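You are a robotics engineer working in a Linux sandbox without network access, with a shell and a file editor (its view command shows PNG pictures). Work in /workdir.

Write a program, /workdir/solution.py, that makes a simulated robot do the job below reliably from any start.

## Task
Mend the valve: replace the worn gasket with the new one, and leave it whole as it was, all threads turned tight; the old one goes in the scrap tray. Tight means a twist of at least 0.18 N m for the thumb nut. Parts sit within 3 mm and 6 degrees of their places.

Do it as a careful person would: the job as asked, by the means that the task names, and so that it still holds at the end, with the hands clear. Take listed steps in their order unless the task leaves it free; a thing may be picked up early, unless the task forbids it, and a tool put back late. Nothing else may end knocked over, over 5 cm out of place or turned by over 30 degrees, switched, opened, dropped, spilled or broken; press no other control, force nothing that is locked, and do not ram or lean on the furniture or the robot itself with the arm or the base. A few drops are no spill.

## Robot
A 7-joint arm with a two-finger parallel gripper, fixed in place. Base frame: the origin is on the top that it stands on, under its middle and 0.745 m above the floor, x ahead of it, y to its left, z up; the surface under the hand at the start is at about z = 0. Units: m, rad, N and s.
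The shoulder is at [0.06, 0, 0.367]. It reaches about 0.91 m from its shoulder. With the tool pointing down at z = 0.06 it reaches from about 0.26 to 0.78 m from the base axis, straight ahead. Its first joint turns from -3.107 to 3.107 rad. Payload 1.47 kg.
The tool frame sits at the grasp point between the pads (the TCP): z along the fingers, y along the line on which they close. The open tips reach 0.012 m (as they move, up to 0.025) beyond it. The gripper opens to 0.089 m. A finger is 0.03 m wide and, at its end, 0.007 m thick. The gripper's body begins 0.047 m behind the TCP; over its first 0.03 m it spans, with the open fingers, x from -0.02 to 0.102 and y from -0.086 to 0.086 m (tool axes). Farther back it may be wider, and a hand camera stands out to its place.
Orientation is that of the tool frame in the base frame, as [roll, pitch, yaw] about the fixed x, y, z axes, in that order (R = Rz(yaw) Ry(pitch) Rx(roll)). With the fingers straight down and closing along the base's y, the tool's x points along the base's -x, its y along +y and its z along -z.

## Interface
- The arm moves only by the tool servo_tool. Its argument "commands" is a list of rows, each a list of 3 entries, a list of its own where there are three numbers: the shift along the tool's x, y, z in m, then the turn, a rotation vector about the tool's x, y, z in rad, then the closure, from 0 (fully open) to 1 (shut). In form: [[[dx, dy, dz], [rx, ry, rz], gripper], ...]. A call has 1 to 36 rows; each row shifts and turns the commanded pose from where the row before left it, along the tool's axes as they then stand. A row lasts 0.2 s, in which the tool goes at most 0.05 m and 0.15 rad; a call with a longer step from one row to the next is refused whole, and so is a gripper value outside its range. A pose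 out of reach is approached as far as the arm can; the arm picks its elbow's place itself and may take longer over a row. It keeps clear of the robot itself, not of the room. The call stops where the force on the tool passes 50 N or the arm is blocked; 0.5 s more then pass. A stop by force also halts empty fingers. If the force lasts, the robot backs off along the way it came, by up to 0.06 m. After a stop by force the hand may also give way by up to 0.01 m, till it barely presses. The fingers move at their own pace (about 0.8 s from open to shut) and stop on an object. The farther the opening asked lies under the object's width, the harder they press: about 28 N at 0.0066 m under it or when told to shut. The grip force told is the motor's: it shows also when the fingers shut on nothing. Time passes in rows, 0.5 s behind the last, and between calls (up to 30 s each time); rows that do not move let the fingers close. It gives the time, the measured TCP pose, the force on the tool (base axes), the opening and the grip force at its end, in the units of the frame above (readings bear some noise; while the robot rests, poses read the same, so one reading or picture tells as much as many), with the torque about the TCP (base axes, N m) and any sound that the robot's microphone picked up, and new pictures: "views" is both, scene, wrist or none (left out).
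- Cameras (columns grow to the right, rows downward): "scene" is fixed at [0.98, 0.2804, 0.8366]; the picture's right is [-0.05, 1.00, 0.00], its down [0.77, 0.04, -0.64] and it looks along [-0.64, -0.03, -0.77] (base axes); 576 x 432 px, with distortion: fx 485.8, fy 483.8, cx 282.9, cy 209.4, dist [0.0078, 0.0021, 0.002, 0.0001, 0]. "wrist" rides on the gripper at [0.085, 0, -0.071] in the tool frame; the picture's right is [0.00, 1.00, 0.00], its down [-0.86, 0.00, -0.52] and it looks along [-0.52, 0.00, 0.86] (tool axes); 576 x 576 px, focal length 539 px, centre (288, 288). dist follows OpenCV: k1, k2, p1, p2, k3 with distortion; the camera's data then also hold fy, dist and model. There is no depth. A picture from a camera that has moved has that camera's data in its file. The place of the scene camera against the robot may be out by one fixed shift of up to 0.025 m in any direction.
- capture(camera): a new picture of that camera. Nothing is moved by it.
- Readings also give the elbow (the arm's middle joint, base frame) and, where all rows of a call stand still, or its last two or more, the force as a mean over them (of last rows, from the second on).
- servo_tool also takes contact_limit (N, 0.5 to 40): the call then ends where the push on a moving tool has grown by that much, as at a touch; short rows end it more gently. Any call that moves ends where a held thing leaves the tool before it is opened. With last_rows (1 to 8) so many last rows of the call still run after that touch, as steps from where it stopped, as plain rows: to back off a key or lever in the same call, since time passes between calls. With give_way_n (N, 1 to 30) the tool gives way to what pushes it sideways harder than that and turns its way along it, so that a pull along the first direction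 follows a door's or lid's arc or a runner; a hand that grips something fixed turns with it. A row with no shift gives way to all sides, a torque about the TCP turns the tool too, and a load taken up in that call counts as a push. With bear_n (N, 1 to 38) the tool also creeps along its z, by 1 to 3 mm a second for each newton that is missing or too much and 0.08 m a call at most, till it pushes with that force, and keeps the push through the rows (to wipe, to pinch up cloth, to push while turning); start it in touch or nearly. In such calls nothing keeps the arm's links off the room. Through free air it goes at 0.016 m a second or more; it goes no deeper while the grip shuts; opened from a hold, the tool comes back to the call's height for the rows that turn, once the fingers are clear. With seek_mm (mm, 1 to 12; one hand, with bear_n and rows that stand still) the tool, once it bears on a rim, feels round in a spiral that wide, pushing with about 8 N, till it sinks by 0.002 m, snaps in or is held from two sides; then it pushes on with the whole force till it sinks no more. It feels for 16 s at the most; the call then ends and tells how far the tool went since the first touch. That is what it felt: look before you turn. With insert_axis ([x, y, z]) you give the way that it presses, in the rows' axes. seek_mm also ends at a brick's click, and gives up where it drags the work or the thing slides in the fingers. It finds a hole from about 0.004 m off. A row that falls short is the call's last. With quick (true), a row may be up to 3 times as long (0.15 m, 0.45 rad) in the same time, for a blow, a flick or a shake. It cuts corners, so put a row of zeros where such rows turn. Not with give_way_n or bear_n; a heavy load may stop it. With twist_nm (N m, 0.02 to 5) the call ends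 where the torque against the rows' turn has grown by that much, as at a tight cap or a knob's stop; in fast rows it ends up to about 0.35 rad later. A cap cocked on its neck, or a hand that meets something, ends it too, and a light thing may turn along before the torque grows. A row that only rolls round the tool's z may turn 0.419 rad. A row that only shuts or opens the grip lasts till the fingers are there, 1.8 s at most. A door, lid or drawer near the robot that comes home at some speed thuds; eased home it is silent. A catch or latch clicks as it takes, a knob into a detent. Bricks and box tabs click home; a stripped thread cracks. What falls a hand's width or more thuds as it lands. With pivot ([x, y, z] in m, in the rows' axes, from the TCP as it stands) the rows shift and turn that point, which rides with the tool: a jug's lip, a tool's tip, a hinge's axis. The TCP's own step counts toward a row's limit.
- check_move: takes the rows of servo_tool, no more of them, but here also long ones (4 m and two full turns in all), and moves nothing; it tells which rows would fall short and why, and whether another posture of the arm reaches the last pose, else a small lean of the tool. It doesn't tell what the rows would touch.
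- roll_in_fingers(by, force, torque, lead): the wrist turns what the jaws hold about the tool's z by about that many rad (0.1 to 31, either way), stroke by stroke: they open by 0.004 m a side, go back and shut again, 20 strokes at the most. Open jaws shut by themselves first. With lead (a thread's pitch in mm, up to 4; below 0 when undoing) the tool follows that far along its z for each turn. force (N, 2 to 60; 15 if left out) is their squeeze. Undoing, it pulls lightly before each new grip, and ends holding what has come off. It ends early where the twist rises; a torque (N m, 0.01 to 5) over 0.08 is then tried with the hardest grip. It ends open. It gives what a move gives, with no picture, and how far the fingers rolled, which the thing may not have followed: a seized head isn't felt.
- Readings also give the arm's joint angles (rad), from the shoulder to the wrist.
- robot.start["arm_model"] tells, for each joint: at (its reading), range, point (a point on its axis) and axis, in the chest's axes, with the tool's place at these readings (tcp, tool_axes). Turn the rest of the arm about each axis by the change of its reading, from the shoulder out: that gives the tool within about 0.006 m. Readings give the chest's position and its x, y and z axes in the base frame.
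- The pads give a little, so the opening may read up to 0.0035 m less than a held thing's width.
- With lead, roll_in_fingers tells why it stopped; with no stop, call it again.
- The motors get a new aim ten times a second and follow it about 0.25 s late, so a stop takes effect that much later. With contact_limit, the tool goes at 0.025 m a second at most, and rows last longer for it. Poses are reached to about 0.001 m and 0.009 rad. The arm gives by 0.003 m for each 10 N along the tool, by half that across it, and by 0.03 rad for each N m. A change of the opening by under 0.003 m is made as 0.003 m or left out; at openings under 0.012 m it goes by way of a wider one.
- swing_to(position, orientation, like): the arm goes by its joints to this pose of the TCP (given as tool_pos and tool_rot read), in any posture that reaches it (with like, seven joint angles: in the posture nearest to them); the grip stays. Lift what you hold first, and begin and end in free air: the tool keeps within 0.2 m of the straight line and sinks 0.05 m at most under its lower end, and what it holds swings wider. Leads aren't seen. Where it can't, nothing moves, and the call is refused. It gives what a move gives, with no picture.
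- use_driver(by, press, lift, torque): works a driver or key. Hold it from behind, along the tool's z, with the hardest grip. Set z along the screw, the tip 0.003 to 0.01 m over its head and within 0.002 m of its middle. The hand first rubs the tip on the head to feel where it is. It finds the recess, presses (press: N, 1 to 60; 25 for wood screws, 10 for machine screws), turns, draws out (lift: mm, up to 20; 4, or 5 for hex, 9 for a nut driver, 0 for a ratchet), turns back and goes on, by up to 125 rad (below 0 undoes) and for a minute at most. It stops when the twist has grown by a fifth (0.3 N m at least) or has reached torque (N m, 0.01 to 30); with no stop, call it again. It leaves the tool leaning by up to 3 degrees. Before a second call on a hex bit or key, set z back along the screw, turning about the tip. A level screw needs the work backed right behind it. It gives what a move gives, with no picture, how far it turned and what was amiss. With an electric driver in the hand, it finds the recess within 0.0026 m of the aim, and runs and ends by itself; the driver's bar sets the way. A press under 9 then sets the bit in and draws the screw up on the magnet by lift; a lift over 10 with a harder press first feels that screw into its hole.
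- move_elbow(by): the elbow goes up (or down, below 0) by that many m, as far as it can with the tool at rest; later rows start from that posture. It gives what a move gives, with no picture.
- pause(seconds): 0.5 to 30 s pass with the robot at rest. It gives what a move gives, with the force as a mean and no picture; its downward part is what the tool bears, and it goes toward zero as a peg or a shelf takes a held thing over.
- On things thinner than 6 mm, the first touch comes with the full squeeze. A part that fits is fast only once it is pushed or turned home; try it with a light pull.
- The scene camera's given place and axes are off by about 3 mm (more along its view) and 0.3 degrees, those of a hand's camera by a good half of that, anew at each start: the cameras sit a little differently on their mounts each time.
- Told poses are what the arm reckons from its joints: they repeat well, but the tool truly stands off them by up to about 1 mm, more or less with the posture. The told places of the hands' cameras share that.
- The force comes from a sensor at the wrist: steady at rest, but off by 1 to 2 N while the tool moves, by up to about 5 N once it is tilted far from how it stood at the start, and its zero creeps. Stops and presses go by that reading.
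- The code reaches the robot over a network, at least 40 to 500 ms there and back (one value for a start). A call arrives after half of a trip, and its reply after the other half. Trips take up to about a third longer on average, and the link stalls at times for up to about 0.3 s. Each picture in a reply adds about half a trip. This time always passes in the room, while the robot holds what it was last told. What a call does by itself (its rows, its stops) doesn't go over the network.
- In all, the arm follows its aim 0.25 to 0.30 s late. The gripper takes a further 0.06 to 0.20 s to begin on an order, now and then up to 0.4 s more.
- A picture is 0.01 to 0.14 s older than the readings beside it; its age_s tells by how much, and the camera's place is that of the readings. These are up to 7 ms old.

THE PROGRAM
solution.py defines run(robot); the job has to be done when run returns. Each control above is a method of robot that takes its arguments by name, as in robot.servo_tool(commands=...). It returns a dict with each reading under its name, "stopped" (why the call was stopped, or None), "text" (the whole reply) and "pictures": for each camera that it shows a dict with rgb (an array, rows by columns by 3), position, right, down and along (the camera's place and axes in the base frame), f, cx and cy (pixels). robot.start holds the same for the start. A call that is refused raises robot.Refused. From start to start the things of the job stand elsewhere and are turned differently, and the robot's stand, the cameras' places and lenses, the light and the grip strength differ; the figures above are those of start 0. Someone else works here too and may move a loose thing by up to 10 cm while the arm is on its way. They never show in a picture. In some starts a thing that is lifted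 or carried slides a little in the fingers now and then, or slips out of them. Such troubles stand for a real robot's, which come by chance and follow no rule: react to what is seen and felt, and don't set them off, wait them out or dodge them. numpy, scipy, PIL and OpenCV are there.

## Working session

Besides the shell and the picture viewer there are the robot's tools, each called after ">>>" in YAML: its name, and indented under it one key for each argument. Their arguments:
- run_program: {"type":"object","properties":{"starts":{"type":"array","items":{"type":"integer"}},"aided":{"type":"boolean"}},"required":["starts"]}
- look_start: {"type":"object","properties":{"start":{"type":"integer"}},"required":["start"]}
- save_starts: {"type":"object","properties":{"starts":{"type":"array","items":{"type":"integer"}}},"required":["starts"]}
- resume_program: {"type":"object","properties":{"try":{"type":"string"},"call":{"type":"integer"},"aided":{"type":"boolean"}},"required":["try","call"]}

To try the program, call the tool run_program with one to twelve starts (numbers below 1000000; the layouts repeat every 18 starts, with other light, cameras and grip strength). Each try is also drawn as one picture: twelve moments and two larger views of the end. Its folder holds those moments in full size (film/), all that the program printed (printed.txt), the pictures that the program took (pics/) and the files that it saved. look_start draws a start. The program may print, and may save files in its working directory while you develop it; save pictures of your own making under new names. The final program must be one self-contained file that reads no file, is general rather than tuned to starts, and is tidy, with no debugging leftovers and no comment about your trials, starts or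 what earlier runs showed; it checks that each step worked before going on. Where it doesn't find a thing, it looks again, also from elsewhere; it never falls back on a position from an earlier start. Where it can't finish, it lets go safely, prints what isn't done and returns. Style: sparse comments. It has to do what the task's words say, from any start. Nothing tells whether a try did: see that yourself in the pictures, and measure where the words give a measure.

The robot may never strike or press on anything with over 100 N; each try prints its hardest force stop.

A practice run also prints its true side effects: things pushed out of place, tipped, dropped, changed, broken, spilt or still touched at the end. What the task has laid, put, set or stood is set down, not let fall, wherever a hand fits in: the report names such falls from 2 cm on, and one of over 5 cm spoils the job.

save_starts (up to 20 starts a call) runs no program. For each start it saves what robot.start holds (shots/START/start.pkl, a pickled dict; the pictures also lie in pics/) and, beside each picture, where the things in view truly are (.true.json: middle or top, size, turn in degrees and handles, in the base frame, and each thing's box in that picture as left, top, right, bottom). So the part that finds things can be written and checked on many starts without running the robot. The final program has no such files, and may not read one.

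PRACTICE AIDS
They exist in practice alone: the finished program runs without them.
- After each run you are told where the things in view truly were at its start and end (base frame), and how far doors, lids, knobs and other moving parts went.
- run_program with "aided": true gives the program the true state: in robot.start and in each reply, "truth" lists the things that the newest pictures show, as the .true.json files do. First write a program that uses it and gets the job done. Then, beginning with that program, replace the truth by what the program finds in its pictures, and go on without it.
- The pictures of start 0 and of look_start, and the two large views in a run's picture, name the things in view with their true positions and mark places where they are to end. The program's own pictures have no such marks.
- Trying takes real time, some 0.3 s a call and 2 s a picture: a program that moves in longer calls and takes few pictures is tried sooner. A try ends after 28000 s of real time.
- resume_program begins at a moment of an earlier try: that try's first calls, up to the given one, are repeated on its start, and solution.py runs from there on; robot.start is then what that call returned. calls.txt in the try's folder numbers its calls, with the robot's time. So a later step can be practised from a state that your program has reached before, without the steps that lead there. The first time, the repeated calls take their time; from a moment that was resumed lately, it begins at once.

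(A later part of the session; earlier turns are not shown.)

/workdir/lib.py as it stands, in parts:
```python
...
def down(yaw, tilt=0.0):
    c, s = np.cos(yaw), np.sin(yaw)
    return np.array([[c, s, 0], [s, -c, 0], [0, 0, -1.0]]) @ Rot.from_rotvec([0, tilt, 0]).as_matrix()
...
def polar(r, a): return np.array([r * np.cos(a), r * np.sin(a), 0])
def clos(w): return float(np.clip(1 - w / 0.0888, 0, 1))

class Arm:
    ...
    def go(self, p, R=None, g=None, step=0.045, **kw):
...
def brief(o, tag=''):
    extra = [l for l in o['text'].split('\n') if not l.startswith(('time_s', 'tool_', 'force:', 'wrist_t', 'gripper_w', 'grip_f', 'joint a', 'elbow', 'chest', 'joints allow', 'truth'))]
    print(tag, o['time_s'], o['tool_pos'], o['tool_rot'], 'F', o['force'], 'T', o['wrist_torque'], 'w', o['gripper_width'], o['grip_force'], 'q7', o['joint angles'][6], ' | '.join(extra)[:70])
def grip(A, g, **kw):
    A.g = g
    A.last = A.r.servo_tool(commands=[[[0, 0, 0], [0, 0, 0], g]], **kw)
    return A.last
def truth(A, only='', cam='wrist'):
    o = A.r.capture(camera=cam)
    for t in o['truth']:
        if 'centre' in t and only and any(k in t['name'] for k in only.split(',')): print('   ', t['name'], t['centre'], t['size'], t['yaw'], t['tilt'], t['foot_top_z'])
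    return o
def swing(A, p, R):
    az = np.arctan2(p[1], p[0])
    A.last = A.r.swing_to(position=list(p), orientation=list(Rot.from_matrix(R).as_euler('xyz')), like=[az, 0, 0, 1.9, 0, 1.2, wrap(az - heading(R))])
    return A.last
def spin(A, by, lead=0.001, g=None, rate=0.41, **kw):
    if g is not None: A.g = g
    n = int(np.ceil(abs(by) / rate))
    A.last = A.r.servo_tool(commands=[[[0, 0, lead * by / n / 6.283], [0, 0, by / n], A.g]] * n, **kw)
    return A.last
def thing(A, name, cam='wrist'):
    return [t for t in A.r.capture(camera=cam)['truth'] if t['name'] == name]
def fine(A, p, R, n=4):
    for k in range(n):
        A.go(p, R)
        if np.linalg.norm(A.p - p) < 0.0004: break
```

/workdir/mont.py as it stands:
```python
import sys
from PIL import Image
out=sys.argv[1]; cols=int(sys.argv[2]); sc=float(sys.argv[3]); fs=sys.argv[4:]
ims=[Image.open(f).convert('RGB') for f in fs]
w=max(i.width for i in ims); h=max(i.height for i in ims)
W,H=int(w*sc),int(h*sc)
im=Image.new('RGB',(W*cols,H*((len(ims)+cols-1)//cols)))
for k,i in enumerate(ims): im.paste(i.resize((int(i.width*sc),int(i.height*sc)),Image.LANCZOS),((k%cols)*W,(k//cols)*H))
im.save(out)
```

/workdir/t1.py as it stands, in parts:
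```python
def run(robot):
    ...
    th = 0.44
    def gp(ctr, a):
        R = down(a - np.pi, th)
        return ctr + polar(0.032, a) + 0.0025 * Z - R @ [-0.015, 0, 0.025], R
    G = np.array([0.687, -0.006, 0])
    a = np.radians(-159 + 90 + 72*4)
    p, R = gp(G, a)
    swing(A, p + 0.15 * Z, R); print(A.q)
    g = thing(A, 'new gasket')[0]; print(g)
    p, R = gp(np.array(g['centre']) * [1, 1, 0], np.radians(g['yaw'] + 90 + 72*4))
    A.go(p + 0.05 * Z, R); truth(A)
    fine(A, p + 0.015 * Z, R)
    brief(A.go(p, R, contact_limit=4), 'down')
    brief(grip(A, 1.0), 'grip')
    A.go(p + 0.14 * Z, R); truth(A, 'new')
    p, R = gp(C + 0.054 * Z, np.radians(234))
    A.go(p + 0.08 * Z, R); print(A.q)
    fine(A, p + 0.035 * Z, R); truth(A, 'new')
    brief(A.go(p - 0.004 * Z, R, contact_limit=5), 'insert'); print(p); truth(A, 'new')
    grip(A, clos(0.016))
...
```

>>> resume_program:
  try: "runs/010_start15"
  call: 263
  aided: true

```text
start 15: the program ran to its end; ended at 512 s after 66 calls; force stops 0; side effects: none; picture: runs/012_start15/film.png
truly, at the start (base frame, m): new gasket middle [0.687, -0.006, 0.005], turned -159.0 degrees; valve lid middle [0.5, 0.099, 0.1], turned 0.0 degrees; thumb nut middle [0.5, 0.161, 0.095], turned 0.0 degrees; thumb nut middle [0.434, 0.047, 0.096], turned 0.0 degrees; thumb nut middle [0.566, 0.047, 0.096], turned 0.0 degrees; valve handle middle [0.5, 0.085, 0.145], turned 0.0 degrees; valve scrap top [0.865, 0.15, 0.004], turned 0.0 degrees
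truly, at the end (base frame, m): new gasket middle [0.631, -0.055, 0.005], turned -158.0 degrees; valve rotor middle [0.5, 0.085, 0.104], turned -4.0 degrees; valve lid middle [0.501, 0.099, 0.1], turned 0.0 degrees; thumb nut middle [0.359, -0.05, 0.01], turned -127.0 degrees; thumb nut middle [0.429, -0.05, 0.01], turned -111.0 degrees; thumb nut middle [0.501, -0.05, 0.01], turned -103.0 degrees; valve handle middle [0.33, 0.221, 0.018], turned 0.0 degrees; worn gasket middle [0.856, 0.148, 0.009], turned 28.0 degrees; valve scrap top [0.866, 0.15, 0.004], turned 0.0 degrees; leaflet middle [0.632, 0.432, 0.133], turned 5.0 degrees; scrap tray middle [0.866, 0.15, 0.011], turned 0.0 degrees
5] [0.1, 0.095, 0.009] -158.0 0 [0.0, 0.009]
    valve rotor [0.5, 0.084, 0.128] [0.1, 0.1, 0.085] -4.0 0 [0.085, 0.171]
rotor 481.6 [0.5009, 0.085, 0.1507] [3.142, -0.004, -0.002] F [0.1, 0.1, 0.3] T [-0.02, 0.03, 0.0] w 0.018 27.6 q7 0.059 stopped in row 1: the force on the tool changed by as much as was aske
    valve rotor [0.501, 0.085, 0.104] [0.1, 0.1, 0.085] -4.0 0 [0.061, 0.146]
    new gasket [0.631, -0.055, 0.005] [0.1, 0.095, 0.009] -158.0 0 [0.0, 0.009]
    valve rotor [0.5, 0.085, 0.104] [0.1, 0.1, 0.085] -4.0 0 [0.061, 0.146]
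    valve spring [0.5, 0.084, 0.082] [0.031, 0.029, 0.02] -4.0 0 [0.072, 0.092]
    thrust washer [0.5, 0.085, 0.095] [0.034, 0.034, 0.006] -4.0 0 [0.092, 0.098]
 492.8 [0.2985, 0.0512, 0.0506] [3.138, 0.0, -0.003] F [0.4, 0.2, 0.1] T [-0.02, 0.08, 0.0] w 0.0596 0.2 q7 -0.297 
 494.1 [0.2984, 0.0512, 0.0507] [3.138, 0.0, -0.003] F [0.4, 0.3, 0.3] T [-0.04, 0.06, 0.0] w 0.0456 27.7 q7 -0.298 mean force: [0.33, -0.02, 0.86]
    valve lid [0.299, 0.065, 0.02] [0.156, 0.15, 0.04] 0.0 0 [0.0, 0.04]
lift 497.1 [0.3002, 0.0495, 0.2194] [-3.137, 0.004, -0.002] F [0.1, 0.2, -1.6] T [-0.03, 0.03, 0.0] w 0.0456 28.0 q7 0.499 
time_s: 497.1
tool_pos: [0.3002, 0.0495, 0.2194]
tool_rot: [-3.137, 0.004, -0.002]
force: [0.1, 0.2, -1.6]
wrist_torque: [-0.03, 0.03, 0.0]
gripper_width: 0.0456
grip_force: 28.0
joint angles: [0.623, -0.735, -0.48, 2.932, -0.391, 0.925, 0.499]
elbow: [-0.0579, -0.1139, 0.6158]
joints allow a turn about the tool's z of: [3.142, -4.189]
chest position: [-0.0001, -0.0001, 0.3669]
chest axes: [[1.0, 0.0, 0.0], [0.0, 1.0, 0.0], [0.0, 0.0, 1.0]]
    valve lid [0.301, 0.064, 0.189] [0.156, 0.15, 0.04] 0.0 1 [0.168, 0.21]
over 499.9 [0.4998, 0.0843, 0.2212] [3.141, -0.002, 0.002] F [0.5, 0.4, -1.4] T [-0.06, 0.08, 0.0] w 0.0456 28.0 q7 0.127 
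    valve lid [0.501, 0.098, 0.174] [0.156, 0.15, 0.04] 0.0 1 [0.153, 0.195]
lid 507.3 [0.4995, 0.0851, 0.1545] [3.142, 0.0, 0.002] F [0.2, 0.3, -1.4] T [-0.05, 0.05, 0.0] w 0.0456 27.7 q7 -0.012 
    valve lid [0.5, 0.099, 0.124] [0.156, 0.15, 0.04] 0.0 0 [0.104, 0.145]
lid 509.5 [0.5002, 0.0852, 0.1305] [3.142, 0.0, 0.002] F [-0.2, 0.4, -1.7] T [-0.06, -0.02, 0.0] w 0.0456 27.5 q7 -0.063 stopped in row 1: the force on the tool changed by as much as was aske
    valve lid [0.501, 0.099, 0.1] [0.156, 0.15, 0.04] 0.0 0 [0.08, 0.12]
    valve rotor [0.5, 0.085, 0.104] [0.1, 0.1, 0.085] -4.0 0 [0.061, 0.146]
    valve lid [0.501, 0.099, 0.1] [0.156, 0.15, 0.04] 0.0 0 [0.08, 0.12]
```

```bash
cd /workdir; d=$(ls -d runs/* | tail -1); cat $d/printed.txt | cut -c1-200 | head -24; tail -1 $d/calls.txt; python3 mont.py pics/m.png 5 0.6 $(ls $d/pics/*wrist.png | tail -15)
```

```text
[0.058, 1.087, 0.208, 1.108, -0.321, 0.534, 0.183]
[-0.178, 0.48, 0.094, 1.948, 0.614, 0.469, -1.304]
{'name': 'new gasket', 'centre': [0.687, -0.006, 0.005], 'size': [0.1, 0.095, 0.009], 'yaw': -159.0, 'tilt': 0, 'foot_top_z': [0.0, 0.009]}
down 446.8 [0.6647, -0.0248, 0.0377] [-3.135, -0.438, 0.677] F [-0.2, -0.2, 0.2] T [0.02, 0.01, 0.01] w 0.0159 0.0 q7 -1.504 stopped in row 1: the force on the tool changed by as much as was aske
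grip 448.1 [0.6645, -0.0244, 0.0377] [-3.135, -0.438, 0.677] F [0.2, 0.0, 0.3] T [0.0, 0.06, 0.02] w 0.0 22.7 q7 -1.504 mean force: [-0.07, -0.01, 0.27]
    new gasket [0.631, -0.055, 0.005] [0.1, 0.095, 0.009] -158.0 0 [0.0, 0.009]
[-0.281, 0.08, 0.377, 2.557, 0.962, 0.365, -1.74]
    new gasket [0.631, -0.055, 0.005] [0.1, 0.095, 0.009] -158.0 0 [0.0, 0.009]
insert 457.9 [0.4824, 0.0609, 0.0824] [3.135, -0.442, 0.943] F [0.0, 0.4, 0.5] T [-0.06, 0.02, -0.01] w 0.0 22.6 q7 -2.215 
[0.48290884 0.06147604 0.08550788]
    new gasket [0.631, -0.055, 0.005] [0.1, 0.095, 0.009] -158.0 0 [0.0, 0.009]
    new gasket [0.631, -0.055, 0.005] [0.1, 0.095, 0.009] -158.0 0 [0.0, 0.009]
    valve rotor [0.5, 0.084, 0.128] [0.1, 0.1, 0.085] -4.0 0 [0.085, 0.171]
rotor 481.6 [0.5009, 0.085, 0.1507] [3.142, -0.004, -0.002] F [0.1, 0.1, 0.3] T [-0.02, 0.03, 0.0] w 0.018 27.6 q7 0.059 stopped in row 1: the force on the tool changed by as much as was aske
    valve rotor [0.501, 0.085, 0.104] [0.1, 0.1, 0.085] -4.0 0 [0.061, 0.146]
    new gasket [0.631, -0.055, 0.005] [0.1, 0.095, 0.009] -158.0 0 [0.0, 0.009]
    valve rotor [0.5, 0.085, 0.104] [0.1, 0.1, 0.085] -4.0 0 [0.061, 0.146]
    valve spring [0.5, 0.084, 0.082] [0.031, 0.029, 0.02] -4.0 0 [0.072, 0.092]
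    thrust washer [0.5, 0.085, 0.095] [0.034, 0.034, 0.006] -4.0 0 [0.092, 0.098]
 492.8 [0.2985, 0.0512, 0.0506] [3.138, 0.0, -0.003] F [0.4, 0.2, 0.1] T [-0.02, 0.08, 0.0] w 0.0596 0.2 q7 -0.297 
 494.1 [0.2984, 0.0512, 0.0507] [3.138, 0.0, -0.003] F [0.4, 0.3, 0.3] T [-0.04, 0.06, 0.0] w 0.0456 27.7 q7 -0.298 mean force: [0.33, -0.02, 0.86]
    valve lid [0.299, 0.065, 0.02] [0.156, 0.15, 0.04] 0.0 0 [0.0, 0.04]
lift 497.1 [0.3002, 0.0495, 0.2194] [-3.137, 0.004, -0.002] F [0.1, 0.2, -1.6] T [-0.03, 0.03, 0.0] w 0.0456 28.0 q7 0.499 
time_s: 497.1
329 512.3 s capture
```

View /workdir/pics/m.png

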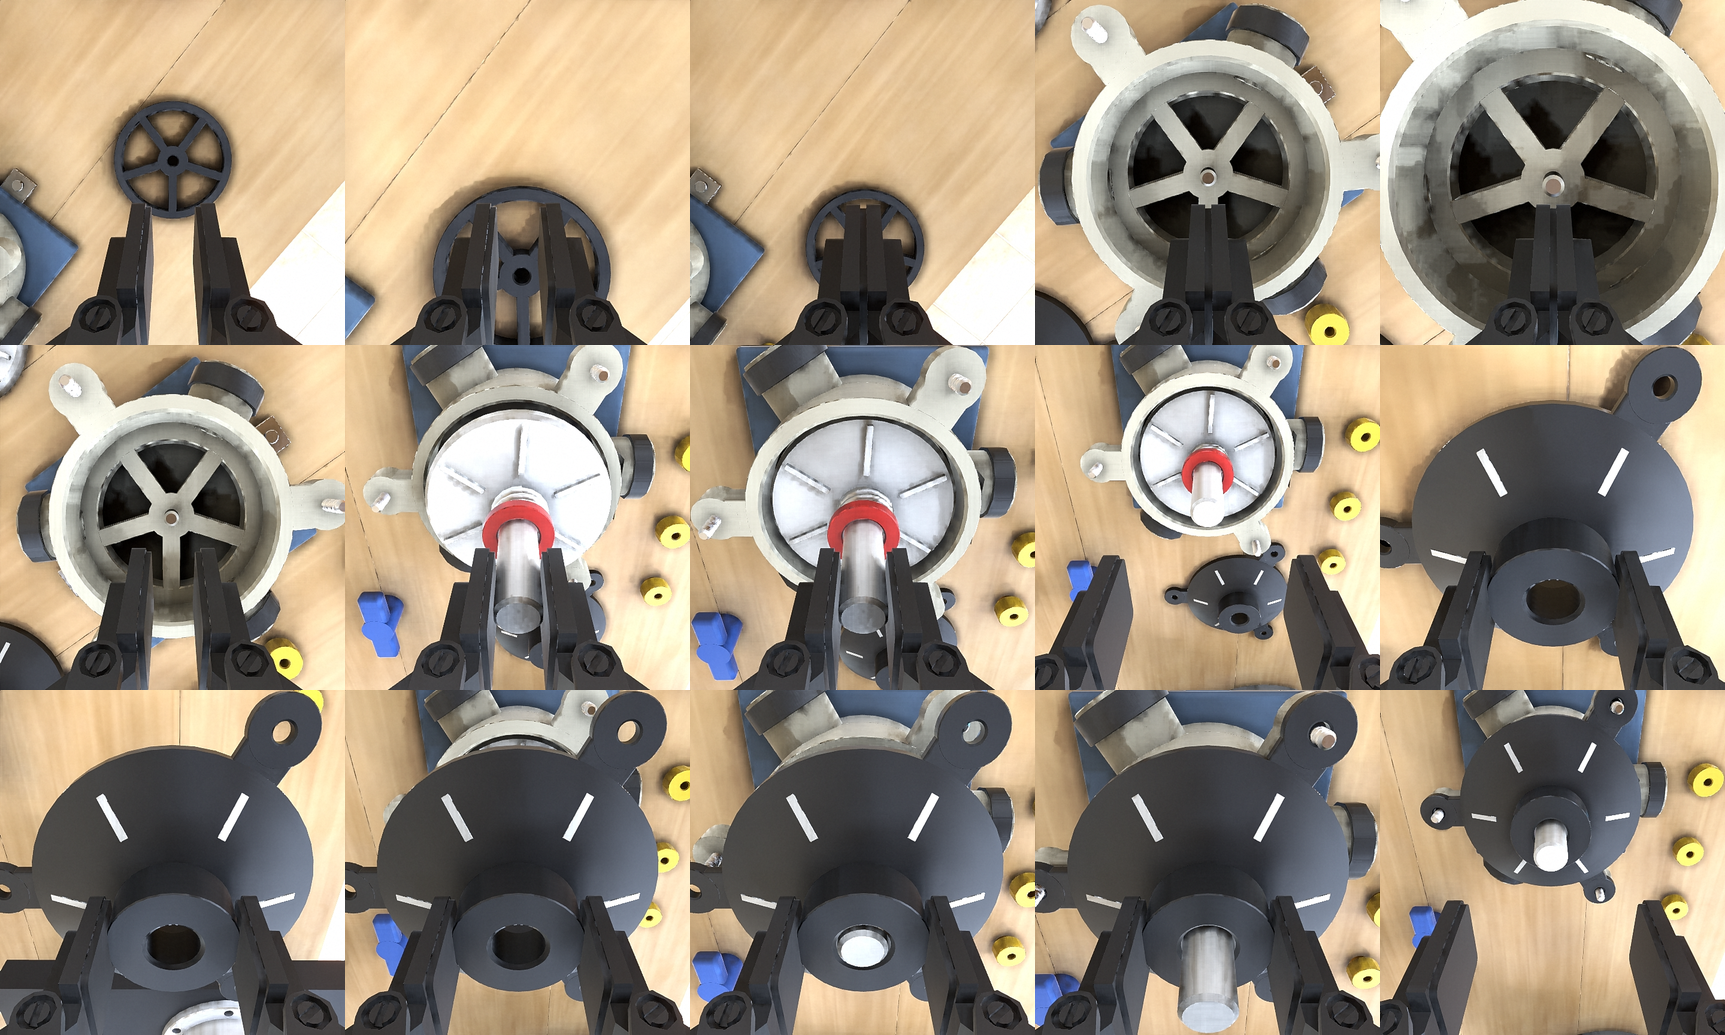

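```bash
cd /workdir; python3 - <<'EOF'
s=open('t1.py').read()
s=s.replace("""    g = thing(A, 'new gasket')[0]; print(g)
    p, R = gp(np.array(g['centre']) * [1, 1, 0], np.radians(g['yaw'] + 90 + 72*4))
    A.go(p + 0.05 * Z, R); truth(A)
""","""    for k in range(2):
        g = thing(A, 'new gasket')[0]
        p, R = gp(np.array(g['centre']) * [1, 1, 0], np.radians(g['yaw'] + 90 + 72*4))
        A.go(p + 0.05 * Z, R)
""")
s+='''
    for k, a in enumerate([90, 210, 330]):
        P = np.array([[0.359, 0.429, 0.501][k], -0.05, 0])
        N = C + polar(0.076, np.radians(a))
        az = np.arctan2(N[1], N[0])
        A.go(P + 0.2 * Z, down(0), clos(0.04))
        fine(A, P + 0.06 * Z, down(0))
        A.go(P + 0.032 * Z); brief(grip(A, 1.0), 'grip')
        brief(A.go(P + 0.2 * Z), 'lift')
        R = down(az + 2.2)
        A.go(N + 0.2 * Z, R)
        fine(A, N + 0.135 * Z, R); truth(A, 'nut')
        brief(A.go(N + 0.12 * Z, R, contact_limit=5), 'on'); truth(A, 'nut')
        if k: continue
        for j in range(12):
            o = spin(A, 4.4, twist_nm=0.25); brief(o, 'spin')
            if o['stopped']: print(o['stopped']); break
            grip(A, clos(0.036))
            spin(A, -4.4, lead=0)
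            if j < 3: print([t['foot_top_z'] for t in thing(A, 'thumb nut')])
            A.go([*N[:2], A.p[2]], R)
            grip(A, 1.0)
        truth(A, 'nut')
        return
'''
open('t1.py','w').write(s)
EOF
cat lib.py t1.py > solution.py
```

```text
(no output)
```

>>> resume_program:
  try: "runs/010_start15"
  call: 263
  aided: true

```text
start 15: the program ran to its end; ended at 599 s after 121 calls; force stops 0; side effects: valve nut is still touched; picture: runs/013_start15/film.png
truly, at the start (base frame, m): new gasket middle [0.687, -0.006, 0.005], turned -159.0 degrees; valve lid middle [0.5, 0.099, 0.1], turned 0.0 degrees; thumb nut middle [0.5, 0.161, 0.095], turned 0.0 degrees; thumb nut middle [0.434, 0.047, 0.096], turned 0.0 degrees; thumb nut middle [0.566, 0.047, 0.096], turned 0.0 degrees; valve handle middle [0.5, 0.085, 0.145], turned 0.0 degrees; valve scrap top [0.865, 0.15, 0.004], turned 0.0 degrees
truly, at the end (base frame, m): valve rotor middle [0.5, 0.085, 0.106], turned 1.0 degrees; valve lid middle [0.501, 0.099, 0.1], turned 0.0 degrees; thumb nut middle [0.5, 0.161, 0.096], turned 6.0 degrees; thumb nut middle [0.429, -0.05, 0.01], turned -111.0 degrees; thumb nut middle [0.501, -0.05, 0.01], turned -103.0 degrees; valve handle middle [0.33, 0.221, 0.018], turned 0.0 degrees; worn gasket middle [0.856, 0.148, 0.009], turned 28.0 degrees; valve scrap top [0.866, 0.15, 0.004], turned 0.0 degrees; leaflet middle [0.632, 0.432, 0.133], turned 5.0 degrees; scrap tray middle [0.866, 0.15, 0.011], turned 0.0 degrees
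-0.05, 0.04, 0.0] w 0.0256 27.5 q7 -0.869 mean force: [0.02, 0.25, 0.64]
lift 511.0 [0.3575, -0.0496, 0.2001] [3.138, 0.0, 0.002] F [0.2, 0.2, 0.1] T [-0.03, 0.03, 0.0] w 0.0256 28.0 q7 0.168 
    thumb nut [0.5, 0.16, 0.113] [0.026, 0.026, 0.019] 17.0 0 [0.103, 0.122]
    thumb nut [0.429, -0.05, 0.01] [0.026, 0.026, 0.019] -111.0 0 [0.0, 0.019]
    thumb nut [0.501, -0.05, 0.01] [0.026, 0.026, 0.019] -103.0 0 [0.0, 0.019]
on 521.0 [0.4995, 0.1614, 0.1238] [3.142, 0.005, 2.51] F [-0.6, 0.0, 0.6] T [-0.03, 0.03, 0.0] w 0.0256 27.7 q7 -2.499 stopped in row 1: the force on the tool changed by as much as was aske
    thumb nut [0.5, 0.161, 0.102] [0.026, 0.026, 0.019] 18.0 0 [0.092, 0.111]
    thumb nut [0.429, -0.05, 0.01] [0.026, 0.026, 0.019] -111.0 0 [0.0, 0.019]
    thumb nut [0.501, -0.05, 0.01] [0.026, 0.026, 0.019] -103.0 0 [0.0, 0.019]
spin 524.4 [0.4997, 0.161, 0.1228] [-3.138, -0.002, -1.887] F [0.4, -0.4, 0.1] T [-0.04, 0.26, -0.02] w 0.0256 28.2 q7 1.485 
[[0.091, 0.11], [0.0, 0.019], [0.0, 0.019]]
spin 534.1 [0.4998, 0.161, 0.1219] [-3.14, 0.0, -1.894] F [1.5, 2.8, -0.2] T [-0.01, -0.05, 0.03] w 0.0244 28.2 q7 1.485 
[[0.091, 0.11], [0.0, 0.019], [0.0, 0.019]]
spin 543.5 [0.4998, 0.1612, 0.1209] [-3.141, 0.002, -1.894] F [0.6, 1.7, 0.1] T [-0.12, -0.15, 0.03] w 0.026 27.5 q7 1.485 
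[[0.09, 0.109], [0.0, 0.019], [0.0, 0.019]]
spin 553.2 [0.4998, 0.161, 0.1197] [3.138, 0.009, -1.892] F [0.3, 2.0, 0.0] T [0.02, 0.06, 0.03] w 0.0244 28.0 q7 1.473 
spin 562.5 [0.5002, 0.1617, 0.1185] [3.141, 0.007, -1.894] F [-1.6, 2.5, -0.1] T [0.01, 0.05, -0.03] w 0.0256 28.1 q7 1.477 
spin 571.7 [0.5, 0.1618, 0.1173] [-3.141, 0.003, -1.894] F [-1.3, 2.0, 0.0] T [0.09, -0.05, -0.02] w 0.0256 27.5 q7 1.475 
spin 580.9 [0.4998, 0.1608, 0.1159] [-3.14, 0.002, -1.894] F [-0.5, -0.4, -0.1] T [-0.03, 0.0, 0.02] w 0.0248 28.3 q7 1.473 
spin 589.9 [0.4999, 0.1613, 0.1151] [-3.14, 0.0, -1.895] F [-0.8, 0.3, 0.2] T [-0.16, -0.04, 0.03] w 0.026 28.8 q7 1.475 
spin 598.5 [0.4991, 0.1617, 0.1146] [-3.138, 0.005, -0.26] F [-1.3, 0.4, 0.2] T [0.0, 0.23, -0.34] w 0.024 27.5 q7 -0.079 stopped in row 9: the torque grew by the amount asked; the commanded p
stopped in row 9: the torque grew by the amount asked; the commanded pose is now the measured one
    thumb nut [0.5, 0.161, 0.096] [0.026, 0.026, 0.019] 6.0 0 [0.086, 0.105]
    thumb nut [0.429, -0.05, 0.01] [0.026, 0.026, 0.019] -111.0 0 [0.0, 0.019]
    thumb nut [0.501, -0.05, 0.01] [0.026, 0.026, 0.019] -103.0 0 [0.0, 0.019]
```

```bash
cd /workdir; d=$(ls -d runs/* | tail -1); cat $d/printed.txt | cut -c1-200 | grep -v '^[a-z_ ]*:' | head -48; tail -1 $d/calls.txt
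```

```text
[0.058, 1.087, 0.208, 1.108, -0.321, 0.534, 0.183]
[-0.178, 0.48, 0.094, 1.948, 0.614, 0.469, -1.304]
down 446.3 [0.6188, -0.0651, 0.0333] [3.141, -0.443, 0.698] F [-0.1, -0.3, 0.4] T [0.03, 0.03, 0.02] w 0.0159 0.0 q7 -1.709 stopped in row 1: the force on the tool changed by as much as was aske
grip 447.6 [0.6191, -0.065, 0.0341] [3.141, -0.443, 0.7] F [-0.8, 0.1, 2.4] T [0.02, -0.02, 0.0] w 0.0068 27.7 q7 -1.707 mean force: [-0.65, -0.01, 2.0]
    new gasket [0.631, -0.054, 0.141] [0.1, 0.095, 0.009] -158.0 1 [0.136, 0.146]
[-0.323, 0.08, 0.426, 2.562, 0.967, 0.351, -1.737]
    new gasket [0.492, 0.074, 0.09] [0.1, 0.095, 0.009] -144.0 0 [0.085, 0.095]
insert 453.7 [0.4829, 0.0618, 0.1142] [-3.134, -0.44, 0.942] F [-0.8, -0.1, 0.9] T [-0.01, 0.01, 0.0] w 0.0068 28.6 q7 -1.967 stopped in row 1: the force on the tool changed by as much as was aske
[0.48290884 0.06147604 0.08550788]
    new gasket [0.492, 0.075, 0.084] [0.1, 0.095, 0.009] -144.0 1 [0.079, 0.09]
    new gasket [0.494, 0.08, 0.078] [0.1, 0.095, 0.009] -139.0 20 [0.056, 0.1]
    valve rotor [0.499, 0.085, 0.127] [0.1, 0.1, 0.085] 1.0 2 [0.084, 0.171]
rotor 474.3 [0.4998, 0.085, 0.1543] [3.14, 0.0, -0.007] F [0.0, 0.7, -1.3] T [-0.05, -0.02, 0.0] w 0.018 27.6 q7 0.084 stopped in row 1: the force on the tool changed by as much as was aske
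    valve rotor [0.499, 0.085, 0.106] [0.1, 0.1, 0.085] 1.0 0 [0.063, 0.149]
    new gasket [0.5, 0.085, 0.059] [0.1, 0.095, 0.009] -136.0 0 [0.054, 0.063]
    valve rotor [0.5, 0.085, 0.106] [0.1, 0.1, 0.085] 1.0 0 [0.063, 0.148]
    valve spring [0.5, 0.084, 0.084] [0.031, 0.029, 0.02] 1.0 0 [0.074, 0.094]
    thrust washer [0.5, 0.084, 0.097] [0.034, 0.034, 0.006] 1.0 0 [0.094, 0.1]
 484.6 [0.2999, 0.0509, 0.0499] [-3.141, -0.002, 0.001] F [-0.1, 0.1, 0.4] T [-0.02, 0.0, -0.01] w 0.06 0.1 q7 -0.265 
 486.4 [0.2999, 0.0507, 0.0503] [-3.14, 0.002, 0.002] F [0.2, 0.5, 0.1] T [-0.09, 0.04, 0.0] w 0.0456 27.7 q7 -0.265 mean force: [0.09, 0.16, 1.0]
    valve lid [0.299, 0.064, 0.02] [0.156, 0.15, 0.04] 0.0 0 [0.0, 0.04]
lift 488.8 [0.2985, 0.0495, 0.2195] [-3.141, 0.004, 0.002] F [-0.2, 0.5, -1.5] T [-0.08, -0.02, 0.0] w 0.0456 28.3 q7 0.445 
joints allow a turn about the tool's z of: [3.142, -4.189]
    valve lid [0.297, 0.063, 0.189] [0.156, 0.15, 0.04] 0.0 0 [0.169, 0.209]
over 490.7 [0.5009, 0.0844, 0.2206] [-3.136, -0.001, 0.0] F [-0.3, 0.0, -1.4] T [0.0, -0.04, 0.0] w 0.0456 27.6 q7 0.138 
    valve lid [0.499, 0.099, 0.175] [0.156, 0.15, 0.04] 0.0 0 [0.154, 0.195]
lid 495.5 [0.4999, 0.085, 0.1543] [3.138, 0.0, 0.002] F [0.3, 0.4, -1.5] T [-0.06, 0.01, 0.01] w 0.0456 27.8 q7 0.056 
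    valve lid [0.499, 0.099, 0.124] [0.156, 0.15, 0.04] 0.0 0 [0.104, 0.145]
lid 497.8 [0.5009, 0.0855, 0.1301] [-3.138, -0.005, -0.009] F [-0.5, -0.3, 0.0] T [-0.06, -0.1, -0.02] w 0.0456 27.4 q7 -0.005 stopped in row 1: the force on the tool changed by as much as was aske
    valve lid [0.5, 0.099, 0.1] [0.156, 0.15, 0.04] 0.0 0 [0.08, 0.12]
    valve rotor [0.5, 0.085, 0.106] [0.1, 0.1, 0.085] 1.0 0 [0.063, 0.148]
    valve lid [0.5, 0.099, 0.1] [0.156, 0.15, 0.04] 0.0 0 [0.08, 0.12]
grip 509.2 [0.3599, -0.0502, 0.0317] [-3.14, 0.002, 0.002] F [-0.1, 0.4, 0.8] T [-0.05, 0.04, 0.0] w 0.0256 27.5 q7 -0.869 mean force: [0.02, 0.25, 0.64]
lift 511.0 [0.3575, -0.0496, 0.2001] [3.138, 0.0, 0.002] F [0.2, 0.2, 0.1] T [-0.03, 0.03, 0.0] w 0.0256 28.0 q7 0.168 
    thumb nut [0.5, 0.16, 0.113] [0.026, 0.026, 0.019] 17.0 0 [0.103, 0.122]
    thumb nut [0.429, -0.05, 0.01] [0.026, 0.026, 0.019] -111.0 0 [0.0, 0.019]
    thumb nut [0.501, -0.05, 0.01] [0.026, 0.026, 0.019] -103.0 0 [0.0, 0.019]
on 521.0 [0.4995, 0.1614, 0.1238] [3.142, 0.005, 2.51] F [-0.6, 0.0, 0.6] T [-0.03, 0.03, 0.0] w 0.0256 27.7 q7 -2.499 stopped in row 1: the force on the tool changed by as much as was aske
    thumb nut [0.5, 0.161, 0.102] [0.026, 0.026, 0.019] 18.0 0 [0.092, 0.111]
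    thumb nut [0.429, -0.05, 0.01] [0.026, 0.026, 0.019] -111.0 0 [0.0, 0.019]
    thumb nut [0.501, -0.05, 0.01] [0.026, 0.026, 0.019] -103.0 0 [0.0, 0.019]
spin 524.4 [0.4997, 0.161, 0.1228] [-3.138, -0.002, -1.887] F [0.4, -0.4, 0.1] T [-0.04, 0.26, -0.02] w 0.0256 28.2 q7 1.485 
[[0.091, 0.11], [0.0, 0.019], [0.0, 0.019]]
spin 534.1 [0.4998, 0.161, 0.1219] [-3.14, 0.0, -1.894] F [1.5, 2.8, -0.2] T [-0.01, -0.05, 0.03] w 0.0244 28.2 q7 1.485 
[[0.091, 0.11], [0.0, 0.019], [0.0, 0.019]]
spin 543.5 [0.4998, 0.1612, 0.1209] [-3.141, 0.002, -1.894] F [0.6, 1.7, 0.1] T [-0.12, -0.15, 0.03] w 0.026 27.5 q7 1.485 
[[0.09, 0.109], [0.0, 0.019], [0.0, 0.019]]
spin 553.2 [0.4998, 0.161, 0.1197] [3.138, 0.009, -1.892] F [0.3, 2.0, 0.0] T [0.02, 0.06, 0.03] w 0.0244 28.0 q7 1.473 
384 598.6 s capture
```

```bash
cd /workdir; cat > t1.py <<'EOF'
def run(robot):
    A = Arm(robot)
    C = np.array([0.5, 0.085, 0])
    def tq(tag):
        o = robot.pause(seconds=0.5); A.last = o
        print(tag, 'yaw', o['tool_rot'][2], 'T', o['wrist_torque'][2], 'F', o['force'], o['gripper_width'], [l for l in o['text'].split('\n') if 'heard' in l], end=' ')
        print([t['yaw'] for t in thing(A, 'thumb nut')][0])
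    tq('now')
    spin(A, -0.6, lead=0, rate=0.1); tq('back')
    for k in range(14):
        spin(A, 0.08, lead=0); tq(k)
    grip(A, clos(0.04))
    A.go([*A.p[:2], 0.23])
    P = np.array([0.3298, 0.2208, 0]); R = down(0)
    A.go(P + 0.23 * Z, R, clos(0.05))
    fine(A, P + 0.07 * Z, R)
    A.go(P + 0.042 * Z, R); grip(A, 1.0)
    A.go(P + 0.22 * Z, R)
    A.go(C + 0.22 * Z, R)
    fine(A, C + 0.2 * Z, R); truth(A, 'handle')
    brief(A.go(C + 0.165 * Z, R, contact_limit=4), 'on'); truth(A, 'handle')
    for k in range(5):
        brief(A.go([*C[:2], 0.170 - 0.002 * k], R), 'push'); truth(A, 'handle')
    A.go(C + 0.170 * Z, R)
    brief(A.go(C + 0.172 * Z, R), 'pull')
    grip(A, clos(0.05))
    A.go(C + 0.22 * Z, R); truth(A, 'handle,rotor')
EOF
cat lib.py t1.py > solution.py
```

```text
(no output)
```

>>> resume_program:
  try: "runs/013_start15"
  call: 384
  aided: true

```text
start 15: the program ran to its end; ended at 672 s after 80 calls; force stops 0; side effects: none; picture: runs/014_start15/film.png
truly, at the start (base frame, m): new gasket middle [0.687, -0.006, 0.005], turned -159.0 degrees; valve lid middle [0.5, 0.099, 0.1], turned 0.0 degrees; thumb nut middle [0.5, 0.161, 0.095], turned 0.0 degrees; thumb nut middle [0.434, 0.047, 0.096], turned 0.0 degrees; thumb nut middle [0.566, 0.047, 0.096], turned 0.0 degrees; valve handle middle [0.5, 0.085, 0.145], turned 0.0 degrees; valve scrap top [0.865, 0.15, 0.004], turned 0.0 degrees
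truly, at the end (base frame, m): valve lid middle [0.5, 0.098, 0.1], turned 0.0 degrees; thumb nut middle [0.5, 0.161, 0.096], turned -17.0 degrees; thumb nut middle [0.429, -0.05, 0.01], turned -111.0 degrees; thumb nut middle [0.501, -0.05, 0.01], turned -103.0 degrees; valve handle middle [0.499, 0.084, 0.146], turned -3.0 degrees; worn gasket middle [0.856, 0.148, 0.009], turned 28.0 degrees; valve scrap top [0.866, 0.15, 0.004], turned 0.0 degrees; leaflet middle [0.632, 0.432, 0.133], turned 5.0 degrees; scrap tray middle [0.866, 0.15, 0.011], turned 0.0 degrees
now yaw -0.34 T 0.03 F [2.5, 0.6, 0.6] 0.024 [] 3.0
back yaw 0.265 T 0.02 F [0.0, 0.0, 0.4] 0.024 [] 37.0
0 yaw 0.187 T 0.0 F [0.4, 0.3, 0.3] 0.024 [] 33.0
1 yaw 0.107 T 0.05 F [-1.0, 1.2, 1.8] 0.024 [] 28.0
2 yaw 0.024 T 0.09 F [-0.5, 1.0, 1.4] 0.024 [] 24.0
3 yaw -0.054 T -0.01 F [0.0, 1.0, 0.4] 0.024 [] 19.0
4 yaw -0.133 T -0.03 F [-0.4, 0.7, 0.3] 0.024 [] 15.0
5 yaw -0.215 T 0.1 F [0.9, 0.2, 0.3] 0.024 [] 10.0
6 yaw -0.292 T 0.19 F [1.1, 1.0, 0.1] 0.024 [] 6.0
7 yaw -0.37 T 0.1 F [0.5, -0.1, -0.1] 0.024 [] 2.0
8 yaw -0.448 T 0.08 F [-1.2, 0.0, 1.9] 0.024 [] -2.0
9 yaw -0.531 T 0.13 F [-0.8, 0.0, 2.1] 0.024 [] -6.0
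10 yaw -0.609 T 0.19 F [-0.9, -0.1, 2.5] 0.0244 [] -10.0
11 yaw -0.688 T 0.23 F [1.4, 0.8, 0.0] 0.0244 [] -14.0
12 yaw -0.77 T 0.23 F [-1.5, 0.8, 1.2] 0.0248 [] -16.0
13 yaw -0.847 T 0.25 F [1.3, 0.8, 0.0] 0.0252 [] -17.0
    valve handle [0.5, 0.085, 0.176] [0.084, 0.03, 0.035] 1.0 0 [0.158, 0.194]
on 660.2 [0.5, 0.0849, 0.1705] [3.137, 0.005, 0.0] F [-0.5, 0.0, 1.1] T [0.0, 0.04, 0.0] w 0.03 28.0 q7 0.106 stopped in row 1: the force on the tool changed by as much as was aske
    valve handle [0.5, 0.085, 0.146] [0.084, 0.03, 0.035] 1.0 0 [0.129, 0.164]
push 661.4 [0.4999, 0.0846, 0.1703] [3.14, -0.005, 0.0] F [-0.5, -0.4, 2.6] T [0.0, 0.07, -0.01] w 0.03 28.0 q7 0.103 
    valve handle [0.5, 0.085, 0.146] [0.084, 0.03, 0.035] 1.0 0 [0.129, 0.164]
push 662.6 [0.5002, 0.0847, 0.1703] [3.141, 0.002, -0.002] F [-4.1, -2.0, 8.2] T [-0.14, 0.1, -0.02] w 0.03 28.0 q7 0.099 
    valve handle [0.5, 0.085, 0.146] [0.084, 0.03, 0.035] 1.0 0 [0.129, 0.164]
push 663.7 [0.5002, 0.0847, 0.1702] [3.141, 0.002, -0.002] F [-6.8, -3.6, 16.4] T [-0.17, 0.19, -0.01] w 0.03 28.3 q7 0.099 
    valve handle [0.5, 0.085, 0.146] [0.084, 0.03, 0.035] 0.0 0 [0.129, 0.164]
push 664.9 [0.5015, 0.085, 0.1669] [-3.14, 0.0, -0.002] F [-8.0, -4.4, 21.7] T [-0.17, 0.21, -0.06] w 0.03 27.9 q7 0.093 
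    valve handle [0.5, 0.085, 0.146] [0.084, 0.03, 0.035] 1.0 0 [0.129, 0.164]
push 666.0 [0.5025, 0.0849, 0.1634] [-3.14, -0.007, 0.004] F [-5.0, -4.4, 22.0] T [-0.17, 0.15, 0.0] w 0.03 28.2 q7 0.084 
    valve handle [0.5, 0.085, 0.146] [0.084, 0.03, 0.035] 1.0 0 [0.129, 0.164]
pull 668.1 [0.5002, 0.0848, 0.1681] [3.14, -0.005, -0.002] F [11.0, -2.8, -3.2] T [-0.08, -0.26, -0.01] w 0.03 27.8 q7 0.103 
    valve rotor [0.5, 0.084, 0.106] [0.1, 0.1, 0.085] -1.0 0 [0.063, 0.148]
    valve handle [0.499, 0.084, 0.146] [0.084, 0.03, 0.035] -3.0 0 [0.129, 0.164]
```

```bash
cd /workdir; d=$(ls -d runs/* | tail -1); cat $d/printed.txt | cut -c1-200 | head -20; tail -1 $d/calls.txt
```

```text
now yaw -0.34 T 0.03 F [2.5, 0.6, 0.6] 0.024 [] 3.0
back yaw 0.265 T 0.02 F [0.0, 0.0, 0.4] 0.024 [] 37.0
0 yaw 0.187 T 0.0 F [0.4, 0.3, 0.3] 0.024 [] 33.0
1 yaw 0.107 T 0.05 F [-1.0, 1.2, 1.8] 0.024 [] 28.0
2 yaw 0.024 T 0.09 F [-0.5, 1.0, 1.4] 0.024 [] 24.0
3 yaw -0.054 T -0.01 F [0.0, 1.0, 0.4] 0.024 [] 19.0
4 yaw -0.133 T -0.03 F [-0.4, 0.7, 0.3] 0.024 [] 15.0
5 yaw -0.215 T 0.1 F [0.9, 0.2, 0.3] 0.024 [] 10.0
6 yaw -0.292 T 0.19 F [1.1, 1.0, 0.1] 0.024 [] 6.0
7 yaw -0.37 T 0.1 F [0.5, -0.1, -0.1] 0.024 [] 2.0
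8 yaw -0.448 T 0.08 F [-1.2, 0.0, 1.9] 0.024 [] -2.0
9 yaw -0.531 T 0.13 F [-0.8, 0.0, 2.1] 0.024 [] -6.0
10 yaw -0.609 T 0.19 F [-0.9, -0.1, 2.5] 0.0244 [] -10.0
11 yaw -0.688 T 0.23 F [1.4, 0.8, 0.0] 0.0244 [] -14.0
12 yaw -0.77 T 0.23 F [-1.5, 0.8, 1.2] 0.0248 [] -16.0
13 yaw -0.847 T 0.25 F [1.3, 0.8, 0.0] 0.0252 [] -17.0
    valve handle [0.5, 0.085, 0.176] [0.084, 0.03, 0.035] 1.0 0 [0.158, 0.194]
on 660.2 [0.5, 0.0849, 0.1705] [3.137, 0.005, 0.0] F [-0.5, 0.0, 1.1] T [0.0, 0.04, 0.0] w 0.03 28.0 q7 0.106 stopped in row 1: the force on the tool changed by as much as was aske
    valve handle [0.5, 0.085, 0.146] [0.084, 0.03, 0.035] 1.0 0 [0.129, 0.164]
push 661.4 [0.4999, 0.0846, 0.1703] [3.14, -0.005, 0.0] F [-0.5, -0.4, 2.6] T [0.0, 0.07, -0.01] w 0.03 28.0 q7 0.103 
464 671.8 s capture
```

```bash
cd /workdir; cat > t1.py <<'EOF'
def run(robot):
    A = Arm(robot)
    C = np.array([0.5, 0.085, 0]); R = down(0)
    swing(A, C + 0.23 * Z, R); brief(A.last)
    def mv(d, g=1.0, n=1, **kw):
        A.last = robot.servo_tool(commands=[[list(R.T @ np.array(d) / n), [0, 0, 0], g]] * n, **kw); return A.last
    def pp(): return (np.round((A.p - C - 0.23 * Z) * 1000, 1).tolist(), np.round(Rot.from_matrix(A.R @ R.T).as_rotvec() * 1000).tolist())
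    mv([0, 0, 0]); print(pp())
    mv([0, 0, 0]); print(pp())
    for ax in range(2):
        for s in (1, -1):
            out = []
            for k in range(5):
                d = np.zeros(3); d[ax] = s * 0.0003; mv(d); out.append(pp())
            print(*out)
    for k in range(4):
        mv([0, 0, 0.01]); mv([0, 0, -0.01]); print(pp(), end=' ')
    print()
    for k in range(4):
        mv([0, 0, 0.01]); mv([0, 0, -0.01], n=5); print(pp(), end=' ')
    print()
    o = mv([0, 0, -0.05], contact_limit=3, n=10); brief(o, 'touch'); print(o['stopped'])
    for k in range(7):
        brief(mv([0, 0, -0.0017]), 'press'); truth(A, 'handle')
    mv([0, 0, 0.03], n=3)
    swing(A, C + 0.22 * Z, R)
    mv([0, 0, 0], clos(0.05))
    mv([0, 0, -0.05], clos(0.05), n=2)
    mv([0, 0, 0])
    for k in range(7):
        brief(mv([0, 0, 0.001]), 'pull')
    truth(A, 'handle,rotor')
EOF
cat lib.py t1.py > solution.py
```

```text
(no output)
```

>>> resume_program:
  try: "runs/014_start15"
  call: 464
  aided: true

```text
start 15: the program ran to its end; ended at 736 s after 67 calls; force stops 0; side effects: valve handle is still touched; picture: runs/015_start15/film.png
truly, at the start (base frame, m): new gasket middle [0.687, -0.006, 0.005], turned -159.0 degrees; valve lid middle [0.5, 0.099, 0.1], turned 0.0 degrees; thumb nut middle [0.5, 0.161, 0.095], turned 0.0 degrees; thumb nut middle [0.434, 0.047, 0.096], turned 0.0 degrees; thumb nut middle [0.566, 0.047, 0.096], turned 0.0 degrees; valve handle middle [0.5, 0.085, 0.145], turned 0.0 degrees; valve scrap top [0.865, 0.15, 0.004], turned 0.0 degrees
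truly, at the end (base frame, m): valve rotor middle [0.5, 0.085, 0.106], turned -1.0 degrees; valve lid middle [0.5, 0.098, 0.1], turned 0.0 degrees; thumb nut middle [0.5, 0.161, 0.096], turned -17.0 degrees; thumb nut middle [0.429, -0.05, 0.01], turned -111.0 degrees; thumb nut middle [0.501, -0.05, 0.01], turned -103.0 degrees; valve handle middle [0.5, 0.085, 0.154], turned -3.0 degrees; worn gasket middle [0.856, 0.148, 0.009], turned 28.0 degrees; valve scrap top [0.866, 0.15, 0.004], turned 0.0 degrees; leaflet middle [0.632, 0.432, 0.133], turned 5.0 degrees; scrap tray middle [0.866, 0.15, 0.011], turned 0.0 degrees
pose now lies on the row's line, as far along as the tool got
press 715.1 [0.5001, 0.0849, 0.1883] [-3.14, 0.0, -0.001] F [-0.9, 0.3, 4.1] T [-0.06, 0.05, -0.01] w 0.0 21.9 q7 0.187 
    valve handle [0.5, 0.084, 0.146] [0.084, 0.03, 0.035] -3.0 0 [0.129, 0.164]
press 716.2 [0.5007, 0.085, 0.1879] [-3.14, 0.0, -0.001] F [-2.1, 0.2, 6.4] T [-0.07, 0.05, -0.01] w 0.0 21.9 q7 0.187 
    valve handle [0.5, 0.084, 0.146] [0.084, 0.03, 0.035] -3.0 0 [0.129, 0.164]
press 717.3 [0.5007, 0.0851, 0.1879] [-3.14, 0.0, -0.003] F [-3.3, -0.8, 10.1] T [-0.11, 0.11, -0.01] w 0.0 21.8 q7 0.188 
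    valve handle [0.5, 0.084, 0.146] [0.084, 0.03, 0.035] -3.0 0 [0.129, 0.164]
press 718.6 [0.5007, 0.0852, 0.1878] [-3.14, 0.002, -0.003] F [-5.5, -1.7, 14.4] T [-0.08, 0.18, -0.01] w 0.0 22.6 q7 0.19 
    valve handle [0.5, 0.085, 0.146] [0.084, 0.03, 0.035] -3.0 0 [0.129, 0.164]
press 719.8 [0.5007, 0.0851, 0.1878] [-3.138, 0.0, -0.001] F [-5.6, -0.6, 16.0] T [-0.06, 0.2, -0.02] w 0.0 22.3 q7 0.187 
    valve handle [0.5, 0.084, 0.146] [0.084, 0.03, 0.035] -3.0 0 [0.129, 0.164]
press 721.0 [0.5008, 0.0852, 0.1877] [-3.14, 0.002, -0.003] F [-8.6, -2.0, 20.9] T [-0.14, 0.29, -0.02] w 0.0 22.2 q7 0.19 
    valve handle [0.5, 0.084, 0.146] [0.084, 0.03, 0.035] -3.0 0 [0.128, 0.164]
press 722.2 [0.5008, 0.0851, 0.1877] [-3.138, 0.002, -0.003] F [-9.7, -1.2, 24.6] T [-0.1, 0.36, -0.03] w 0.0 22.0 q7 0.187 
    valve handle [0.5, 0.084, 0.146] [0.084, 0.03, 0.035] -3.0 0 [0.128, 0.164]
pull 729.8 [0.4995, 0.0849, 0.1704] [-3.14, 0.002, -0.002] F [0.1, 0.4, 0.1] T [-0.07, 0.01, -0.01] w 0.03 27.9 q7 0.187 
pull 730.7 [0.4994, 0.0848, 0.1715] [-3.14, 0.002, -0.002] F [0.2, 0.4, 0.3] T [-0.06, 0.03, -0.01] w 0.03 28.0 q7 0.187 
pull 731.6 [0.4997, 0.0849, 0.1731] [-3.14, 0.002, -0.002] F [-0.3, 0.0, -0.4] T [0.0, -0.03, -0.01] w 0.03 28.0 q7 0.187 
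pull 732.5 [0.4998, 0.0847, 0.1742] [-3.14, 0.002, -0.002] F [-0.4, 0.5, -0.3] T [-0.07, -0.05, 0.0] w 0.03 28.4 q7 0.187 
pull 733.4 [0.4996, 0.0847, 0.1752] [-3.14, 0.002, -0.002] F [-0.2, 0.6, -0.3] T [-0.09, -0.02, -0.01] w 0.03 28.1 q7 0.187 
pull 734.3 [0.4995, 0.0848, 0.1759] [-3.14, 0.002, -0.002] F [-0.1, 0.4, -0.2] T [-0.05, -0.01, -0.01] w 0.03 28.2 q7 0.187 
pull 735.2 [0.4996, 0.085, 0.1769] [-3.14, 0.002, -0.002] F [0.0, 0.1, -0.2] T [-0.02, 0.01, -0.01] w 0.03 27.8 q7 0.187 
    valve rotor [0.5, 0.085, 0.106] [0.1, 0.1, 0.085] -1.0 0 [0.063, 0.148]
    valve handle [0.5, 0.085, 0.154] [0.084, 0.03, 0.035] -3.0 0 [0.136, 0.171]
```

```bash
cd /workdir; d=$(ls -d runs/* | tail -1); cat $d/printed.txt | cut -c1-260 | head -22; tail -1 $d/calls.txt
```

```text
 673.2 [0.5001, 0.0851, 0.2302] [-3.14, 0.002, -0.001] F [0.2, 0.2, 0.0] T [-0.03, 0.04, -0.01] w 0.05 0.1 q7 0.188 
([0.3, 0.0, 0.1], [2.0, 2.0, -1.0])
([0.3, 0.0, 0.1], [2.0, 2.0, -1.0])
([0.3, 0.0, 0.1], [2.0, 2.0, -1.0]) ([0.3, 0.0, 0.1], [2.0, 2.0, -1.0]) ([0.3, 0.0, 0.1], [2.0, 2.0, -1.0]) ([1.2, -0.7, 0.1], [2.0, 2.0, -1.0]) ([1.7, 0.4, 0.0], [2.0, 2.0, -1.0])
([1.7, 0.2, 0.0], [2.0, 2.0, -1.0]) ([1.7, 0.3, 0.0], [2.0, 2.0, -1.0]) ([0.3, -0.2, -0.2], [2.0, 2.0, -1.0]) ([0.3, -0.2, -0.2], [2.0, 2.0, -1.0]) ([0.3, -0.2, -0.2], [2.0, 2.0, -1.0])
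([0.3, -0.2, -0.2], [2.0, 2.0, -1.0]) ([-0.2, 1.4, -0.1], [2.0, 2.0, -1.0]) ([-0.2, 1.2, -0.1], [2.0, 2.0, -1.0]) ([-0.2, 1.2, -0.1], [2.0, 2.0, -1.0]) ([-0.2, 1.2, -0.1], [2.0, 2.0, -1.0])
([-0.2, 1.2, -0.1], [2.0, 2.0, -1.0]) ([-0.2, 1.2, -0.1], [2.0, 2.0, -1.0]) ([-0.2, 1.2, -0.1], [2.0, 2.0, -1.0]) ([-0.6, 0.1, 0.0], [2.0, 2.0, -1.0]) ([0.3, -0.3, -0.2], [2.0, 2.0, -1.0])
([-0.1, 0.3, -0.2], [2.0, 2.0, -1.0]) ([0.0, -0.1, 0.0], [2.0, 2.0, -1.0]) ([-0.1, 0.1, 0.2], [2.0, 2.0, -1.0]) ([0.5, -0.2, 0.3], [2.0, 2.0, -1.0]) 
([0.1, -0.4, 0.1], [2.0, 2.0, -1.0]) ([0.0, -0.4, -0.3], [2.0, 2.0, -1.0]) ([0.2, 0.1, -0.4], [2.0, 2.0, -1.0]) ([0.4, 0.2, -0.3], [2.0, 2.0, -1.0]) 
touch 714.1 [0.4999, 0.0849, 0.1883] [-3.14, 0.0, -0.001] F [0.6, 0.6, 0.6] T [-0.05, 0.02, -0.01] w 0.0 22.8 q7 0.187 stopped in row 10: the force on the tool changed by as much as was ask
stopped in row 10: the force on the tool changed by as much as was asked; the commanded pose now lies on the row's line, as far along as the tool got
press 715.1 [0.5001, 0.0849, 0.1883] [-3.14, 0.0, -0.001] F [-0.9, 0.3, 4.1] T [-0.06, 0.05, -0.01] w 0.0 21.9 q7 0.187 
    valve handle [0.5, 0.084, 0.146] [0.084, 0.03, 0.035] -3.0 0 [0.129, 0.164]
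press 716.2 [0.5007, 0.085, 0.1879] [-3.14, 0.0, -0.001] F [-2.1, 0.2, 6.4] T [-0.07, 0.05, -0.01] w 0.0 21.9 q7 0.187 
    valve handle [0.5, 0.084, 0.146] [0.084, 0.03, 0.035] -3.0 0 [0.129, 0.164]
press 717.3 [0.5007, 0.0851, 0.1879] [-3.14, 0.0, -0.003] F [-3.3, -0.8, 10.1] T [-0.11, 0.11, -0.01] w 0.0 21.8 q7 0.188 
    valve handle [0.5, 0.084, 0.146] [0.084, 0.03, 0.035] -3.0 0 [0.129, 0.164]
press 718.6 [0.5007, 0.0852, 0.1878] [-3.14, 0.002, -0.003] F [-5.5, -1.7, 14.4] T [-0.08, 0.18, -0.01] w 0.0 22.6 q7 0.19 
    valve handle [0.5, 0.085, 0.146] [0.084, 0.03, 0.035] -3.0 0 [0.129, 0.164]
press 719.8 [0.5007, 0.0851, 0.1878] [-3.138, 0.0, -0.001] F [-5.6, -0.6, 16.0] T [-0.06, 0.2, -0.02] w 0.0 22.3 q7 0.187 
    valve handle [0.5, 0.084, 0.146] [0.084, 0.03, 0.035] -3.0 0 [0.129, 0.164]
press 721.0 [0.5008, 0.0852, 0.1877] [-3.14, 0.002, -0.003] F [-8.6, -2.0, 20.9] T [-0.14, 0.29, -0.02] w 0.0 22.2 q7 0.19 
531 735.4 s capture
```

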